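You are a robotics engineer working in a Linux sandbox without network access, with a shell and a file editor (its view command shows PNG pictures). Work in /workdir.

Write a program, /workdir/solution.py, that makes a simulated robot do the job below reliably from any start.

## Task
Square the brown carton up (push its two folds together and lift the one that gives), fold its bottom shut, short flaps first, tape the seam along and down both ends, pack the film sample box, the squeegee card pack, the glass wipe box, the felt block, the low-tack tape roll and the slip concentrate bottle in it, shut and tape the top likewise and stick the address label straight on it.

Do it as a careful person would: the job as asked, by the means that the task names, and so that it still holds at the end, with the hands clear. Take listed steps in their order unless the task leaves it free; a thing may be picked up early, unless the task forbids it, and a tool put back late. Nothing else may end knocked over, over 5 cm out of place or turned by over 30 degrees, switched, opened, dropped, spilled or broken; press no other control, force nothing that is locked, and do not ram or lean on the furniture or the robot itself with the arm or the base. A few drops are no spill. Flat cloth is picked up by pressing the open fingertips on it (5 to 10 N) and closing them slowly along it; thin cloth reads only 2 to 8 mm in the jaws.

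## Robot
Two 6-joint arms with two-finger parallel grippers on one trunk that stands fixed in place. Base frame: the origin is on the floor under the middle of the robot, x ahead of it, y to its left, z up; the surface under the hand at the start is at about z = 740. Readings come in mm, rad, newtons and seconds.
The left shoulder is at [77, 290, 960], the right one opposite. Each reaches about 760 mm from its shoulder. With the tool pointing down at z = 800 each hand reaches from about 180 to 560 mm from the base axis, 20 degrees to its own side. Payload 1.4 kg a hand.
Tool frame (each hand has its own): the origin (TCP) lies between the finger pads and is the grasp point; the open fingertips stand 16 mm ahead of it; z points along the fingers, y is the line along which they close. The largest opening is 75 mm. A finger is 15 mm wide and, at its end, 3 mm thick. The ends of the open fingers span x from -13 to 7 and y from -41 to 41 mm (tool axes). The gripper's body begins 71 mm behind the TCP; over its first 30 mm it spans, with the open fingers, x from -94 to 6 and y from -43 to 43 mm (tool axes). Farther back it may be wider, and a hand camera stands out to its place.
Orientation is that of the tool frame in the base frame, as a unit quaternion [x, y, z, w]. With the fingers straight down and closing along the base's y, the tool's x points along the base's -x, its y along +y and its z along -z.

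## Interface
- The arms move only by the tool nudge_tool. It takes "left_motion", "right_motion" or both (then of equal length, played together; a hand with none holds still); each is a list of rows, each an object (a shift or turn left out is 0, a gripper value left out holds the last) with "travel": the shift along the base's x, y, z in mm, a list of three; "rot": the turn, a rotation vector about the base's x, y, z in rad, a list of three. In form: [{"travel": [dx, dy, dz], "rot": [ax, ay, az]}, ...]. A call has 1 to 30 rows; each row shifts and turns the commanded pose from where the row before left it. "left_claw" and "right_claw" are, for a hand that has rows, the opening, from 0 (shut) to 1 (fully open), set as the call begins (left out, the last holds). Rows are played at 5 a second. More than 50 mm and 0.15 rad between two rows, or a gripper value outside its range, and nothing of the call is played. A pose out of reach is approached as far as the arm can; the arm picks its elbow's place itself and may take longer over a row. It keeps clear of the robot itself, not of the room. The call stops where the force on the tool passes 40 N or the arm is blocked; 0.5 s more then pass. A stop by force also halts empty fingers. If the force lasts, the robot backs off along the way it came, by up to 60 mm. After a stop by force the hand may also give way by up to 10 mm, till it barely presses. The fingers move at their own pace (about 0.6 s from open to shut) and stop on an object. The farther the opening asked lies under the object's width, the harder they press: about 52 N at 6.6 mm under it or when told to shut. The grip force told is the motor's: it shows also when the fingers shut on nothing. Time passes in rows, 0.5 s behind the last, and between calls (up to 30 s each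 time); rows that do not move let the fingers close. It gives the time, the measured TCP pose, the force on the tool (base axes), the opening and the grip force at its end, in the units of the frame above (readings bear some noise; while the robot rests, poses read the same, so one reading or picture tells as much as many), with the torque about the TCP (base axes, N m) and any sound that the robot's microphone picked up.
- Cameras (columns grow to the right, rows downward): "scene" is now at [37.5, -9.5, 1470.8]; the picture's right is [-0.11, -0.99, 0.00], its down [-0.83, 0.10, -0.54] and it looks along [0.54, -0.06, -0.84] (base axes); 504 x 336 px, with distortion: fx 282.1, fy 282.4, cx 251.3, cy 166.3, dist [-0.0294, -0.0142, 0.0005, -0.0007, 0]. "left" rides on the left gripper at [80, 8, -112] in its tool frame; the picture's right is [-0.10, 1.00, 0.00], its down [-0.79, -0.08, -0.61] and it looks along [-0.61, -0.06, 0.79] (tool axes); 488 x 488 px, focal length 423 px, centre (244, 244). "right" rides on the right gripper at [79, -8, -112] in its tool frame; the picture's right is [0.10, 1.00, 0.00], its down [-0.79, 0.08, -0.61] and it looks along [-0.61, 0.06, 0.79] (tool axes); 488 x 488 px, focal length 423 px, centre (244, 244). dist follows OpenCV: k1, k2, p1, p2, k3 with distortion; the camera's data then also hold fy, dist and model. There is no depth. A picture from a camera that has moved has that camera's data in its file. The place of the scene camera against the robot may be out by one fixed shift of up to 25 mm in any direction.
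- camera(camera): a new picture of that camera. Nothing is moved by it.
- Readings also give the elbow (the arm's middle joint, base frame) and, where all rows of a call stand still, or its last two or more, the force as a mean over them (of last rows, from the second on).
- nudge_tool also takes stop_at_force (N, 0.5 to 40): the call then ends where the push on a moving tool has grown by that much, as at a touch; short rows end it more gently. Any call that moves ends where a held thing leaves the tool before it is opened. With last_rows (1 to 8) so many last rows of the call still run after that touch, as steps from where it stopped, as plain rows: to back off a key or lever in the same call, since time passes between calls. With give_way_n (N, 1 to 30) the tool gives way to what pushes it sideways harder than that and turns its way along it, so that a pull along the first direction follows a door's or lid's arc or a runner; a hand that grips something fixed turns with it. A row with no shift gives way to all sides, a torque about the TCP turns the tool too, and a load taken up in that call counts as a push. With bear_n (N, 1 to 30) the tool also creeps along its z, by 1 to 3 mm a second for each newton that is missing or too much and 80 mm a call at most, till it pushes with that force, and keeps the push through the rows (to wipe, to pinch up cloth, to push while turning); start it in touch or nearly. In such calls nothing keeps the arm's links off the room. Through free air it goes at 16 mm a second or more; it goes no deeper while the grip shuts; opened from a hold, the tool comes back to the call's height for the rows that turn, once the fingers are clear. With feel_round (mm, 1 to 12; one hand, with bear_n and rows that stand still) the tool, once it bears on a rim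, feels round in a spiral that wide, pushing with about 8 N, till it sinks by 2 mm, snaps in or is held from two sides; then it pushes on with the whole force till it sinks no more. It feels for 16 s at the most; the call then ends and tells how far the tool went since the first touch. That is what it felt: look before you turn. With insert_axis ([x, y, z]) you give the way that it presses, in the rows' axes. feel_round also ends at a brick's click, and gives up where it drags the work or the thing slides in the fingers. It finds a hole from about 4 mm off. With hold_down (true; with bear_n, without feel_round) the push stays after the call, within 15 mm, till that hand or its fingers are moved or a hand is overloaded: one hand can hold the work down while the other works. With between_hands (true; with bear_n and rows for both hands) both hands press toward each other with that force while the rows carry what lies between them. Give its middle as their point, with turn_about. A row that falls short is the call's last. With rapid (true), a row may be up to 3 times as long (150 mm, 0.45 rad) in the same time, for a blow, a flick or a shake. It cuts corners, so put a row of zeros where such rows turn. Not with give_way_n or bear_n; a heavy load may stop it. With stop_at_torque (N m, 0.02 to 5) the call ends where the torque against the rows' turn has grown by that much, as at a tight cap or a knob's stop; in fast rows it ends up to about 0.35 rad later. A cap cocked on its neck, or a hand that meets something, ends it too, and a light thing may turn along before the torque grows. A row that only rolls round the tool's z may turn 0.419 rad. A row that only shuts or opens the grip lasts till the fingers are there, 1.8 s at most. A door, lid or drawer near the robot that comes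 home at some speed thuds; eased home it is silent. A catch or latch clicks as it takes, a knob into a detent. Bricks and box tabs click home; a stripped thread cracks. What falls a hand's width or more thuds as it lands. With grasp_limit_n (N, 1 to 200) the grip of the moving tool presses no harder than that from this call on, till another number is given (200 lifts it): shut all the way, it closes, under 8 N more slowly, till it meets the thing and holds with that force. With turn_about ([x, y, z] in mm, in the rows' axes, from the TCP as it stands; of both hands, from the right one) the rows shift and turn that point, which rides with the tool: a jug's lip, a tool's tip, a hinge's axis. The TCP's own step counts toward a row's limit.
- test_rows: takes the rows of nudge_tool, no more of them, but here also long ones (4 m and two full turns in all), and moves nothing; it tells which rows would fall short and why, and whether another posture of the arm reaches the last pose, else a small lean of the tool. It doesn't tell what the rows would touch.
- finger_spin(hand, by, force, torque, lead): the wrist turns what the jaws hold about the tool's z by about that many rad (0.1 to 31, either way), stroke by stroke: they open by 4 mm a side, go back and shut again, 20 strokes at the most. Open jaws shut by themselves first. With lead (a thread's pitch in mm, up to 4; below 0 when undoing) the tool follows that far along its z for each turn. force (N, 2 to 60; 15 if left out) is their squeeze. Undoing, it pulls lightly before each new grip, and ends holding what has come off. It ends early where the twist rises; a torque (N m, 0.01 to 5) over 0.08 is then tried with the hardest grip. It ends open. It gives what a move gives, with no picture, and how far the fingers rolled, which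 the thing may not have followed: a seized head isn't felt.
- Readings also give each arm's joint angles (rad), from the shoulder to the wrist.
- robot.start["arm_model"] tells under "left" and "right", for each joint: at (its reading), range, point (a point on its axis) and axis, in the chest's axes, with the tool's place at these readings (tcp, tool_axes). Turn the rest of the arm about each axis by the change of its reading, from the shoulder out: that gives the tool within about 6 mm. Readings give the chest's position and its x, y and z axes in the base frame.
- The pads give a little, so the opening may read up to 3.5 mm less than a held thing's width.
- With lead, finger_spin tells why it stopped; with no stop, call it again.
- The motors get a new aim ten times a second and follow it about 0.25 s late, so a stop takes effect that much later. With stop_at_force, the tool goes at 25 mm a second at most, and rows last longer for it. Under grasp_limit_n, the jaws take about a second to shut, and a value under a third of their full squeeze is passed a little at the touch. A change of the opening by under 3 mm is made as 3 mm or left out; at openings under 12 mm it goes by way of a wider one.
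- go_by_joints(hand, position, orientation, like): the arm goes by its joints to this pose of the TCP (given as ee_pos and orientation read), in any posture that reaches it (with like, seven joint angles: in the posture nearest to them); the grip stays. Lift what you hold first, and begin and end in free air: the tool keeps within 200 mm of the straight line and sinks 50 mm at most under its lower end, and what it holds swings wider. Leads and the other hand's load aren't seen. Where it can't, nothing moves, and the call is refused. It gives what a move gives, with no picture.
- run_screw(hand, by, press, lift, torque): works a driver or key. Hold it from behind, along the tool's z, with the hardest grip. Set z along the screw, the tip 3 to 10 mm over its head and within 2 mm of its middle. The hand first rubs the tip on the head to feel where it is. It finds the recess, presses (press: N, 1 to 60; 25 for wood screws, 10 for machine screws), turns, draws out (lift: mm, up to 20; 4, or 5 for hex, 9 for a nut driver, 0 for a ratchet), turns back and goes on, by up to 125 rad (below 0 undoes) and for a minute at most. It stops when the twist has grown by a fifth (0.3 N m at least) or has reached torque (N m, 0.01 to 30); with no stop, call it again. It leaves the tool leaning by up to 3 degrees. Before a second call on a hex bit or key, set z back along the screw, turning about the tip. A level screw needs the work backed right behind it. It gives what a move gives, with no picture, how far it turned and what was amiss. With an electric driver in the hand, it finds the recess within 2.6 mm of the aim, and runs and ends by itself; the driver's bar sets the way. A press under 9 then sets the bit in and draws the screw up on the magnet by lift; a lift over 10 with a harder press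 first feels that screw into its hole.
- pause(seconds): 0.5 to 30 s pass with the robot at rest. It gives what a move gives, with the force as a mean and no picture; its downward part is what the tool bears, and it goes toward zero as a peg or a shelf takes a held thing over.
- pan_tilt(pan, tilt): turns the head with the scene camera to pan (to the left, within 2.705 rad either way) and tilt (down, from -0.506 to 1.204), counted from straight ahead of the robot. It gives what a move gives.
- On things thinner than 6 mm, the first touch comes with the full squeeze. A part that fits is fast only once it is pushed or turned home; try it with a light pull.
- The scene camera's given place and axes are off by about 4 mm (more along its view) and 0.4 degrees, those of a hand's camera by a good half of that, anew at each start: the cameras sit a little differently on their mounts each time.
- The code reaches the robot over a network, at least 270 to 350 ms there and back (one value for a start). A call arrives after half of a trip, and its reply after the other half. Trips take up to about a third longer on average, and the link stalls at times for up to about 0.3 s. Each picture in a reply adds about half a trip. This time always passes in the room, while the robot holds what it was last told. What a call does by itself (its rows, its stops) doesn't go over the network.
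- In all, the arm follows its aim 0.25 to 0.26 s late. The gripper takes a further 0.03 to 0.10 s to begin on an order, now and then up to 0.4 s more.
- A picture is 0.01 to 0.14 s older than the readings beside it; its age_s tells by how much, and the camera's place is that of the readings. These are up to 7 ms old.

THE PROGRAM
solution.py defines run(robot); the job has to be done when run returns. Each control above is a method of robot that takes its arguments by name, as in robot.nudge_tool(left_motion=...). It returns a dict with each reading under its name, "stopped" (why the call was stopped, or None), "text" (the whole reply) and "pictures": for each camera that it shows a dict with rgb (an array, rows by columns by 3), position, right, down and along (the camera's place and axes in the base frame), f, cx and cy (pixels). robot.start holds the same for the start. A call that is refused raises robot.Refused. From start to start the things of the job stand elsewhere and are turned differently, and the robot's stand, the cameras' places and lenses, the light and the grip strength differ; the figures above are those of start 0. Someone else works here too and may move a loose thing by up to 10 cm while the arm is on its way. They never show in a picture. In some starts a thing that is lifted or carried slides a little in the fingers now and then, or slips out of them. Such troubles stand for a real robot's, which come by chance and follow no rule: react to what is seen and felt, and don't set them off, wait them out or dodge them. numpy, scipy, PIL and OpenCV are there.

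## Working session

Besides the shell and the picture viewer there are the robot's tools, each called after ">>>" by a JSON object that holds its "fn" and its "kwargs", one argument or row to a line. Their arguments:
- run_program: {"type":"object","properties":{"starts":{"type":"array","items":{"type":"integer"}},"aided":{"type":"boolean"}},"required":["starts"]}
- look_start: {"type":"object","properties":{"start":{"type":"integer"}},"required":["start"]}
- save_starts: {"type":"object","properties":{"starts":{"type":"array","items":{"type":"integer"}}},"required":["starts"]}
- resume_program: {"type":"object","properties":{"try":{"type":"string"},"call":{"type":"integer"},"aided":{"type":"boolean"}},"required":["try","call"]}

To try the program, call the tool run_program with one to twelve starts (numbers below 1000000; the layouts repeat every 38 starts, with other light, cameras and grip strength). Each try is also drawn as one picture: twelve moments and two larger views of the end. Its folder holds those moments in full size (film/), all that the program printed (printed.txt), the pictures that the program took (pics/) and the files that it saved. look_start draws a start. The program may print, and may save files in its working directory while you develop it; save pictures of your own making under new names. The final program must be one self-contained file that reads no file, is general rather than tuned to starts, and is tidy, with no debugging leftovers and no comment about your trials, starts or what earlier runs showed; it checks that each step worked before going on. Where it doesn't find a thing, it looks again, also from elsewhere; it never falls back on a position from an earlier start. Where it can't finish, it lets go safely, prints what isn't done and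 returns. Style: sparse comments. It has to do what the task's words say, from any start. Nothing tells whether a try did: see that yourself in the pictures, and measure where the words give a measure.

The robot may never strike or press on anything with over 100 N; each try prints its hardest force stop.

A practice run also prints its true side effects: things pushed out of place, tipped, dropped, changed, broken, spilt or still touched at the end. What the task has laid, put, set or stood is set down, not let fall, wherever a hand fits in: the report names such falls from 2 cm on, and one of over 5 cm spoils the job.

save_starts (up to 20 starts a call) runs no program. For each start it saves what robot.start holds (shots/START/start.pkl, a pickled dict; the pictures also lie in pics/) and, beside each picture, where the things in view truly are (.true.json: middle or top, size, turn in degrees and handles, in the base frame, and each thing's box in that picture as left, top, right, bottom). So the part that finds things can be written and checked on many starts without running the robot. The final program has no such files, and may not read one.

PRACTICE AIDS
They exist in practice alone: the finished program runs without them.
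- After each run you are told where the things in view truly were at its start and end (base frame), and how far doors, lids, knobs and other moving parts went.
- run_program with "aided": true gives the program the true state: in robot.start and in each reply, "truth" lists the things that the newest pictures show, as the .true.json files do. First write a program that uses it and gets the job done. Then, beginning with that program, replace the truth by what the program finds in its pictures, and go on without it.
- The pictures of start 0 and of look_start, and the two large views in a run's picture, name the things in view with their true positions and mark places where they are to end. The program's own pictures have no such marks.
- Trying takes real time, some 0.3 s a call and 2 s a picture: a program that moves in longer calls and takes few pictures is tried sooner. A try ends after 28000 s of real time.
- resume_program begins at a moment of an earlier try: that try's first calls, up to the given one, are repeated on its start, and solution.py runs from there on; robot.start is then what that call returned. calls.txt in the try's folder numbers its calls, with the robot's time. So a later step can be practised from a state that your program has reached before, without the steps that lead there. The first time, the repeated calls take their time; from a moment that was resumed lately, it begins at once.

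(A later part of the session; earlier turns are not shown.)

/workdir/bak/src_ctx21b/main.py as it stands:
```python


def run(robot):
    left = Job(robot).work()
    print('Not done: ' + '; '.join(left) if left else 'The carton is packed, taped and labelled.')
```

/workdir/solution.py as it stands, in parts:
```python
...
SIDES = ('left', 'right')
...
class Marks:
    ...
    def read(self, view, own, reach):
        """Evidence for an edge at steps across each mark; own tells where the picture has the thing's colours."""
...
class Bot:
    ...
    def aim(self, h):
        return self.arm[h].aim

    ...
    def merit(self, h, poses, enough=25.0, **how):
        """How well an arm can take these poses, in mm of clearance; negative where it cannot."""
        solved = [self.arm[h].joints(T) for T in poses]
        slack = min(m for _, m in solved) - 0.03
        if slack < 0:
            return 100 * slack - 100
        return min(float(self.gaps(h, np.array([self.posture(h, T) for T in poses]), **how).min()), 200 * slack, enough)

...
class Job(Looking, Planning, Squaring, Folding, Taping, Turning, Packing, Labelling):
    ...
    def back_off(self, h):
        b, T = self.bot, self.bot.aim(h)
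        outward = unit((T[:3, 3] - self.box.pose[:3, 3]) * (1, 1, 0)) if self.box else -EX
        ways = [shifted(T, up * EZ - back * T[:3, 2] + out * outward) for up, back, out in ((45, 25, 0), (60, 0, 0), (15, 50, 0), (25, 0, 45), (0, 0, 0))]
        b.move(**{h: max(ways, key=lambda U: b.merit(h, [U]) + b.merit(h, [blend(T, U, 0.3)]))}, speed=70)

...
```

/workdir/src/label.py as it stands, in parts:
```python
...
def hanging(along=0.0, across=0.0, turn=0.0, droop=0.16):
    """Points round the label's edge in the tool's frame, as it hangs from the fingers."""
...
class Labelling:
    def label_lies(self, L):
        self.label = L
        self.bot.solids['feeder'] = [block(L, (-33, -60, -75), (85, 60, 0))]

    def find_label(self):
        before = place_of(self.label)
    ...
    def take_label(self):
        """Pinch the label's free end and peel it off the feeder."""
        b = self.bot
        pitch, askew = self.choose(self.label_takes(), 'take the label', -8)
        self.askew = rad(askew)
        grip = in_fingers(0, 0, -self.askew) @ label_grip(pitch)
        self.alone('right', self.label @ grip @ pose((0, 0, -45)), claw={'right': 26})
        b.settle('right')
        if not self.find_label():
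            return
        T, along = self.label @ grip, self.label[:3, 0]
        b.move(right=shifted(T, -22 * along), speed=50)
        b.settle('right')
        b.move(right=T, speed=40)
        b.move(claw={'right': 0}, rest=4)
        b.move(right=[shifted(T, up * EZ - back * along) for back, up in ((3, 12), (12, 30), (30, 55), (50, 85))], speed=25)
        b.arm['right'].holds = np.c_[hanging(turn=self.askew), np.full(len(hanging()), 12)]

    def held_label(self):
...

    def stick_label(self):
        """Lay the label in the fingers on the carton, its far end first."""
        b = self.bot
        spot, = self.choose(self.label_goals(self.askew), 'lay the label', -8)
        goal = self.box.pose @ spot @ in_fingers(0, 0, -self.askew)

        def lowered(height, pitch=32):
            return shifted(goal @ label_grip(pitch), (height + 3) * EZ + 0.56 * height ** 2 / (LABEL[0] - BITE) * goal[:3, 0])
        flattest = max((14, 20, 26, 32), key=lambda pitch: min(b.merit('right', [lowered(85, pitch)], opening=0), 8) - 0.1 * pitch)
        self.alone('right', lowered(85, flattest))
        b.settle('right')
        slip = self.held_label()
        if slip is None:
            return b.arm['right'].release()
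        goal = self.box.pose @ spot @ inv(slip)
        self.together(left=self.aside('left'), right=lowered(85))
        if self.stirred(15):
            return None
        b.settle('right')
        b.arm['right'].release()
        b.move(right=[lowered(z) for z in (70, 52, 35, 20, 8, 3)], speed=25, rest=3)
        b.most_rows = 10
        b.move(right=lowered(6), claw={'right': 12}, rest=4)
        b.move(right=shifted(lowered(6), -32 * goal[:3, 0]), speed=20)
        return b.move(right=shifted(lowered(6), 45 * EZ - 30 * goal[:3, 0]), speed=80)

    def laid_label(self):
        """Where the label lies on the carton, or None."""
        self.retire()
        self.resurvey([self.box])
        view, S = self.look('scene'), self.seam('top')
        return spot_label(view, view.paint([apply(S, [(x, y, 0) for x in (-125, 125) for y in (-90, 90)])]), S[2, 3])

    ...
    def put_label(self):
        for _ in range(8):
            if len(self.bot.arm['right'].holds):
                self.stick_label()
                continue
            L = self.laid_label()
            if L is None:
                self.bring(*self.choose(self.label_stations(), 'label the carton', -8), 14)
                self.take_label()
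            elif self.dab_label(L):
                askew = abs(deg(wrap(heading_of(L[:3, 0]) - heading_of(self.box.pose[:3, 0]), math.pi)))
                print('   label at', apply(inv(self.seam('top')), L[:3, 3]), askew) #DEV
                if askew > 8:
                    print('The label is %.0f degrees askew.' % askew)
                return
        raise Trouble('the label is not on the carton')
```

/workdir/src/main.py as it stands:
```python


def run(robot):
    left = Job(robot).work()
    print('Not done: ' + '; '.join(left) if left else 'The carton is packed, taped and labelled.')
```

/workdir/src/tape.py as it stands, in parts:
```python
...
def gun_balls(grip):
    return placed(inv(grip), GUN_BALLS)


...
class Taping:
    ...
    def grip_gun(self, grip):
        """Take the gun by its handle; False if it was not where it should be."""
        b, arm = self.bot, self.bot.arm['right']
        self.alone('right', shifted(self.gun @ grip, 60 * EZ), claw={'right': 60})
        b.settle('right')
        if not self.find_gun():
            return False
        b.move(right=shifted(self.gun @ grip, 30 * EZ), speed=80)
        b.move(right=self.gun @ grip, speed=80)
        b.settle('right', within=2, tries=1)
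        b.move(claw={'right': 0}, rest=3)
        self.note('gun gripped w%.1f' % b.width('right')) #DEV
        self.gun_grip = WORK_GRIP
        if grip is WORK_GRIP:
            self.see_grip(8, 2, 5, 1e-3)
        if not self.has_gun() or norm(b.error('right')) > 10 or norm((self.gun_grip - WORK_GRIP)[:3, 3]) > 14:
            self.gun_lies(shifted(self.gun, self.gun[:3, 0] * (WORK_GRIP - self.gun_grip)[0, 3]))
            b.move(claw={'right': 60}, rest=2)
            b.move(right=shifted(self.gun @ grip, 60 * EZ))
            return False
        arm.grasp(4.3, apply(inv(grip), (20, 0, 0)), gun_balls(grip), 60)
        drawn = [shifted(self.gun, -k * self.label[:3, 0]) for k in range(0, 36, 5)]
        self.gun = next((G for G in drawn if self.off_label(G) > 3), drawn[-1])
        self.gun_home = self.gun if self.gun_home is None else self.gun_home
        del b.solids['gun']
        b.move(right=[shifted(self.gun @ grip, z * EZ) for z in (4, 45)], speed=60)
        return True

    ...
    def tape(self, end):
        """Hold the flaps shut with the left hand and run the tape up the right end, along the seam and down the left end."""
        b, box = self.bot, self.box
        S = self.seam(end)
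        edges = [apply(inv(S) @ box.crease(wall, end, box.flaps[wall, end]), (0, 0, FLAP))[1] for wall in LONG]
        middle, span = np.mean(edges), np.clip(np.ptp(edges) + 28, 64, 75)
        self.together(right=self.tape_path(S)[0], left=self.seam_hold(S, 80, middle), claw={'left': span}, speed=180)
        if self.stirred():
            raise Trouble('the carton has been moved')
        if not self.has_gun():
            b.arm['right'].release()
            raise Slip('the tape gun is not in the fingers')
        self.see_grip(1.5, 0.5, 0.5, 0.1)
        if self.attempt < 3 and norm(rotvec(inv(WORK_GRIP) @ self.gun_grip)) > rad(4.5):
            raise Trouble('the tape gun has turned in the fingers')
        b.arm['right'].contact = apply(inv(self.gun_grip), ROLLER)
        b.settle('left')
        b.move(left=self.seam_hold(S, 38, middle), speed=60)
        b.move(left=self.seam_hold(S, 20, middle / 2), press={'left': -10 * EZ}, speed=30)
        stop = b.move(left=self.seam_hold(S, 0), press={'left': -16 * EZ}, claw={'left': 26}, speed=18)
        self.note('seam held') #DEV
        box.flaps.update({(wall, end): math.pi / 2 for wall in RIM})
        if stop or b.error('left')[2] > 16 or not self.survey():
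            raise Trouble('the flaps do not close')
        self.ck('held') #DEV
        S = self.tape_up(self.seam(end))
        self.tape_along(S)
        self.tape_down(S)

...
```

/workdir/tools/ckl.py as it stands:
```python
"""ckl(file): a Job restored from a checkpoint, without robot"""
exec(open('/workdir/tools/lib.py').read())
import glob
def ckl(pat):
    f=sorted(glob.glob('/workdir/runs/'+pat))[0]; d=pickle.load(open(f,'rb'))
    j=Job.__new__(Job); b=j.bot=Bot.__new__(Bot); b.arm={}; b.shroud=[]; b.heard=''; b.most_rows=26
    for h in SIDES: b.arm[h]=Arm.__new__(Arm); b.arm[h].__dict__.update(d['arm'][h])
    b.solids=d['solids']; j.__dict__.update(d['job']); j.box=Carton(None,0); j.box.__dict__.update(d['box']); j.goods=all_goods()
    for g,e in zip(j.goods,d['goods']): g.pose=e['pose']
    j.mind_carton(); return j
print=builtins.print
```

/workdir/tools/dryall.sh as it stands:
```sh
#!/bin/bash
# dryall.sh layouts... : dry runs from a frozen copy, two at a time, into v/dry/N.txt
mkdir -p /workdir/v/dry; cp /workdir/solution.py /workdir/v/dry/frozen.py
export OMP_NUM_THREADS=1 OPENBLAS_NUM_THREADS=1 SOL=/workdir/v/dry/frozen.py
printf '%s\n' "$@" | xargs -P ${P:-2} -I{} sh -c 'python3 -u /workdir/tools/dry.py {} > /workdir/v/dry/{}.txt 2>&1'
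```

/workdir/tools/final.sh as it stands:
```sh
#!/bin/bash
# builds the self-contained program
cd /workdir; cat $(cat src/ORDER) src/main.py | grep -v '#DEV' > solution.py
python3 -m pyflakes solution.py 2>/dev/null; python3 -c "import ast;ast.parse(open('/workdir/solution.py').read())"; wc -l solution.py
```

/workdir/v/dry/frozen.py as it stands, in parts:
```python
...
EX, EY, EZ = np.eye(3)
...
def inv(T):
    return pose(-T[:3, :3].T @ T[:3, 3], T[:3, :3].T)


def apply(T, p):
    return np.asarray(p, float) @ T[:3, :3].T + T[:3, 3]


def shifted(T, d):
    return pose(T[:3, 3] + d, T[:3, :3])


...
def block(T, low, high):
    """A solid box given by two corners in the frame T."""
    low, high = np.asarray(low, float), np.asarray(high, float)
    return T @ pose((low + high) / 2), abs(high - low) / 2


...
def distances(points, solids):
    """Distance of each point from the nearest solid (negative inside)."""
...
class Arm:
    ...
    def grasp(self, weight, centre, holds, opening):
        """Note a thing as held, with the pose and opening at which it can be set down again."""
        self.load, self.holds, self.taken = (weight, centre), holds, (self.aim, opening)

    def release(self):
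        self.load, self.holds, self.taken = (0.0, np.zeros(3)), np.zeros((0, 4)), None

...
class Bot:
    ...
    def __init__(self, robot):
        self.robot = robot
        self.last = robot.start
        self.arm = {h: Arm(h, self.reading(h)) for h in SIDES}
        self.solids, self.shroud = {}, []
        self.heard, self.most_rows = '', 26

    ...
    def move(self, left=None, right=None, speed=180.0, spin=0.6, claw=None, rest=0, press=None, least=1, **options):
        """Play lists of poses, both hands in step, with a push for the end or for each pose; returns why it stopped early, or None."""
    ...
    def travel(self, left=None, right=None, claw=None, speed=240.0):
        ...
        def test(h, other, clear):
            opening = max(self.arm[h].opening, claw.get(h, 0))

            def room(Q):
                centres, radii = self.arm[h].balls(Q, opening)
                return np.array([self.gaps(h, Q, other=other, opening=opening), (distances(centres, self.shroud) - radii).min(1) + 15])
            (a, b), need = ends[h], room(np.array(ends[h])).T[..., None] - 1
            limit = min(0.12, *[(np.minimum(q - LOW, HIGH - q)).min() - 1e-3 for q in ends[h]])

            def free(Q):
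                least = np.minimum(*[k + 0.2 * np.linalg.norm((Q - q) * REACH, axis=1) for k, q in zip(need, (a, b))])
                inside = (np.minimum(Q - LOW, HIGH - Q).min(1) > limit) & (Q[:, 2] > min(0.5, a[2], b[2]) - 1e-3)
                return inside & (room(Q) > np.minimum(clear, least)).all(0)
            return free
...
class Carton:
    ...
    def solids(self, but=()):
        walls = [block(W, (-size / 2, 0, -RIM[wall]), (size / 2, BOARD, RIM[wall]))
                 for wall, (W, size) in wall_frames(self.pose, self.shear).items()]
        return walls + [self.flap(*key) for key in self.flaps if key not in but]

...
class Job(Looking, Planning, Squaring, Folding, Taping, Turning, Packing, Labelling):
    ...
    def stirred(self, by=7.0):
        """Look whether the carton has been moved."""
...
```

View /workdir/v/a.png

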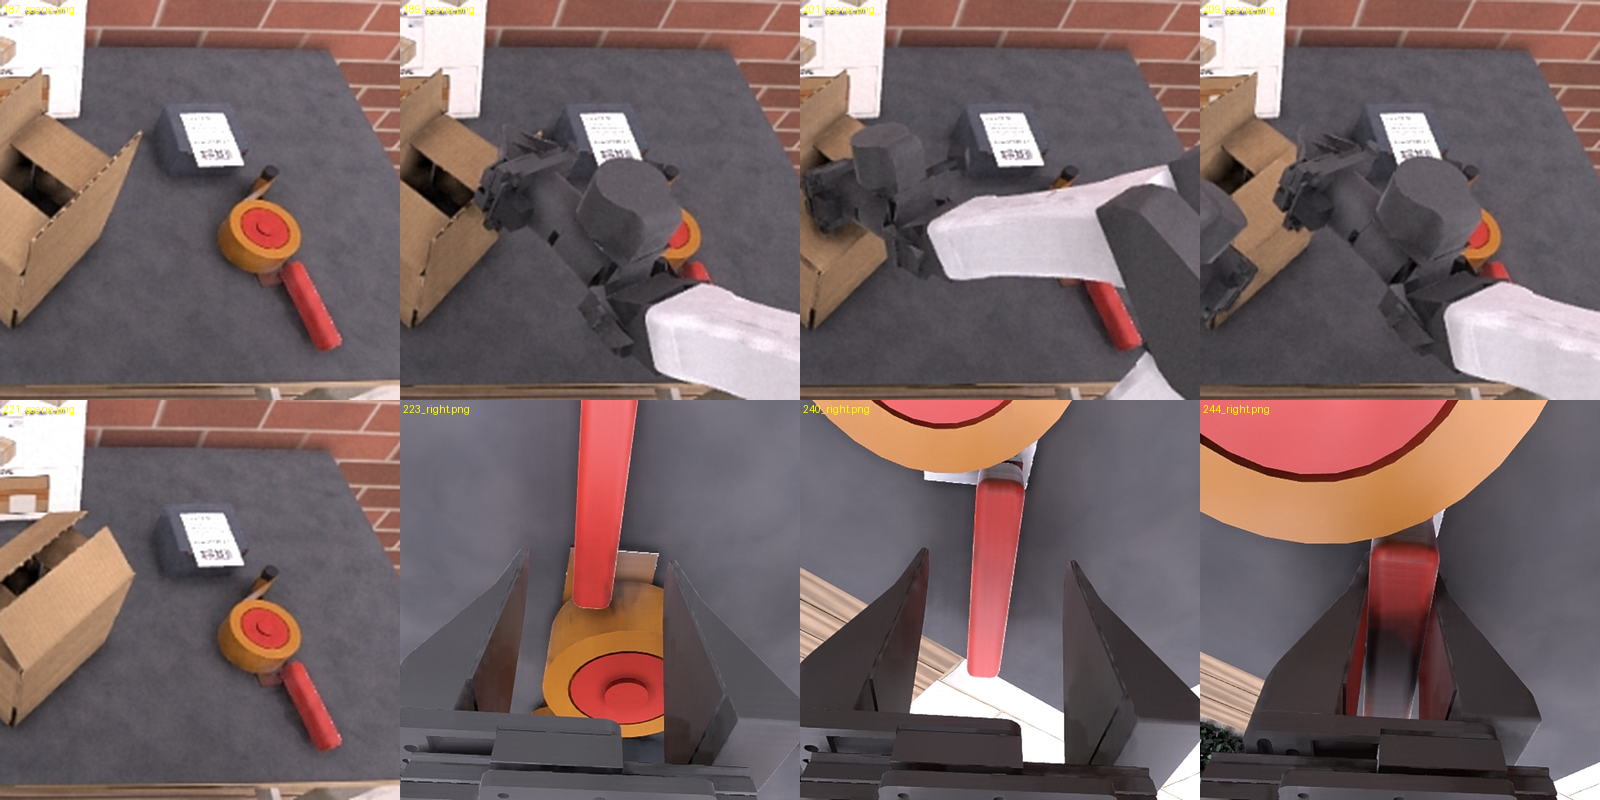

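```bash
cd /workdir; export OMP_NUM_THREADS=1; grep -n "shroud" src/*.py | cut -c1-170; tools/e <<'E'
sub('bot','''        self.solids, self.shroud = {}, []''','''        self.solids, self.shroud, self.frail = {}, [], []''')
sub('bot','''            opening = max(self.arm[h].opening, claw.get(h, 0))

            def room(Q):''','''            opening = max(self.arm[h].opening, claw.get(h, 0))
            shunned = self.shroud + (self.frail if self.arm[h].taken else [])

            def room(Q):''')
sub('bot','(distances(centres, self.shroud) - radii)','(distances(centres, shunned) - radii)')
sub('label','''        self.bot.solids['feeder'] = [block(L, (-33, -60, -75), (85, 60, 0))]
''','''        self.bot.solids['feeder'] = [block(L, (-33, -60, -75), (85, 60, 0))]
        self.bot.frail = [block(L, (-72, -55, -75), (57, 55, 45))]
''')
sub('tape','''        arm.grasp(4.3, apply(inv(grip), (20, 0, 0)), gun_balls(grip), 60)
        drawn''','''        arm.grasp(4.3, apply(inv(grip), (20, 0, 0)), gun_balls(grip), 60)
        drawn''')
sub('tape','''        self.gun_home = self.gun if self.gun_home is None else self.gun_home
''','''        self.gun_home = self.gun if self.gun_home is None else self.gun_home
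        arm.taken = self.gun @ grip, 60
''')
sub('tape','if self.attempt < 3 and norm','if self.attempt < 2 and norm')
sub('label','''        b.arm['right'].holds = np.c_[hanging(turn=self.askew), np.full(len(hanging()), 12)]
''','''        self.mind_label()

    def mind_label(self):
        self.bot.arm['right'].holds = np.c_[hanging(turn=self.askew), np.full(len(hanging()), 12)]
''')
sub('label','''    def stick_label(self):
        """Lay the label in the fingers on the carton, its far end first."""''','''    def stick_label(self, sink):
        """Lay the label in the fingers on the carton, its far end first; True if it was let go there."""''')
sub('label','''            return b.arm['right'].release()
''','''            b.arm['right'].release()
            return False
''')
sub('label','''        if self.stirred(15):
            return None
''','''        if self.stirred(15):
            return False
''')
sub('label','''(70, 52, 35, 20, 8, 3)], speed=25, rest=3)''','''(70, 52, 35, 20, 8, 3 - sink)], speed=25, rest=3 + 2 * sink)''')
sub('label','''        b.move(right=lowered(6), claw={'right': 12}, rest=4)
        b.move(right=shifted(lowered(6), -32 * goal[:3, 0]), speed=20)
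        return b.move(right=shifted(lowered(6), 45 * EZ - 30 * goal[:3, 0]), speed=80)
''','''        T = lowered(6 - sink)
        b.move(right=T, claw={'right': 12}, rest=4)
        b.move(right=shifted(T, -32 * goal[:3, 0]), speed=20)
        b.move(right=shifted(T, (45 + sink) * EZ - 30 * goal[:3, 0]), speed=80)
        b.move(claw={'right': 0}, rest=3)  # should the label cling to a finger, it is held again
        return True
''')
sub('label','''        for _ in range(8):
            if len(self.bot.arm['right'].holds):
                self.stick_label()
                continue
            L = self.laid_label()
            if L is None:
''','''        laid, sink = False, 0
        for _ in range(10):
            if len(self.bot.arm['right'].holds):
                laid = self.stick_label(sink)
                continue
            L = self.laid_label()
            if L is None and laid:
                sink = min(sink + 3, 6)
                self.mind_label()
            elif L is None:
''')
E
sed -i 's/b.shroud=\[\];/b.shroud=[]; b.frail=[];/' tools/ckl.py
P=2 tools/dryall.sh 11 34; grep -c . v/dry/11.txt; tail -6 v/dry/11.txt; tail -3 v/dry/34.txt; sed -n '/def put_label/,$p' src/label.py
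```

```text
src/bot.py:135:        self.solids, self.shroud = {}, []
src/bot.py:304:                return np.array([self.gaps(h, Q, other=other, opening=opening), (distances(centres, self.shroud) - radii).min(1) + 15])
src/sight.py:229:        self.bot.shroud = [block(box.pose, -corner, corner + END[end] * (RIM['front'] + FLAP) * EZ)] if end and end not in self.taped else []
81
   choose look from close by [27.6, 10982, 0.7]
   choose press the label on [24.0, 'right', 0, 10]
   label at [ 0. 29.  0.] 0.0
CK address label 1065s cpu 57
CK clear the hands 1070s cpu 57
dry: 436 calls, 1070 s sim, 57.7 s cpu
CK address label 1106s cpu 58
CK clear the hands 1111s cpu 58
dry: 460 calls, 1111 s sim, 58.5 s cpu
    def put_label(self):
        laid, sink = False, 0
        for _ in range(10):
            if len(self.bot.arm['right'].holds):
                laid = self.stick_label(sink)
                continue
            L = self.laid_label()
            if L is None and laid:
                sink = min(sink + 3, 6)
                self.mind_label()
            elif L is None:
                self.bring(*self.choose(self.label_stations(), 'label the carton', -8), 14)
                self.take_label()
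            elif self.dab_label(L):
                askew = abs(deg(wrap(heading_of(L[:3, 0]) - heading_of(self.box.pose[:3, 0]), math.pi)))
                print('   label at', apply(inv(self.seam('top')), L[:3, 3]), askew) #DEV
                if askew > 8:
                    print('The label is %.0f degrees askew.' % askew)
                return
        raise Trouble('the label is not on the carton')
```

```bash
cd /workdir; export OMP_NUM_THREADS=1; tools/e <<'E'
sub('job','''            with contextlib.suppress(Trouble):
                self.back_off(h)
            if arm.taken:''','''            with contextlib.suppress(Trouble):
                for _ in range(3):
                    self.back_off(h)
                    if b.merit(h, [b.aim(h)], skip=['arm']) > 20:
                        break
            if arm.taken:''')
E
cat > /tmp/t.py <<'E'
exec(open('/workdir/tools/ckl.py').read())
for pat in ('105_start213/ck_55*trouble*','105_start218/ck_61*trouble*','105_start216/ck_38*trouble*','105_start222/ck_55*trouble*'):
    j=ckl(pat); b=j.bot
    def mv(**k):
        for h in SIDES:
            if h in k: b.arm[h].aim=k[h]
    b.move=mv
    for h in SIDES:
        o=[(b.aim(h)[:3,3].round(), round(b.merit(h,[b.aim(h)],skip=['arm'])))]
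        for _ in range(3):
            j.back_off(h); m=b.merit(h,[b.aim(h)],skip=['arm']); o.append((b.aim(h)[:3,3].round(),round(m)))
            if m>20: break
        print(pat[:12],h,*[f'{p.astype(int)}{m}' for p,m in o])
E
python3 /tmp/t.py; tools/final.sh; grep -c DEV solution.py; grep -n "#" solution.py | grep -v "# -----" | cut -c1-160; cp solution.py bak/final_ctx21c.py; cp -r src bak/src_ctx21c
```

```text
105_start213 left [381  43 990]25 [ 357   81 1015]25
105_start213 right [449 -18 931]1 [449 -18 991]25
105_start218 left [381 -17 932]-1 [368  -8 996]25
105_start218 right [ 617 -176 1084]1 [ 655 -200 1109]25
105_start216 left [287 127 916]17 [265 134 970]25
105_start216 right [ 220 -446 1052]2 [ 220 -446 1052]2 [ 220 -446 1052]2 [ 220 -446 1052]2
105_start222 left [ 210  470 1010]25 [ 210  470 1010]25
105_start222 right [ 328   53 1113]2 [ 328   53 1173]25
3163 solution.py
0
576:# An arm's errors: joint zeros, extra flex of four joints, the shift and turn of its foot, and those of its camera.
1381:        # A wide fork would clamp the fold while it is sharp.
1813:        # Held too lightly the carton is not lifted; held too hard it does not swing.
2307:        b.move(claw={'right': 0}, rest=3)  # should the label cling to a finger, it is held again
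```

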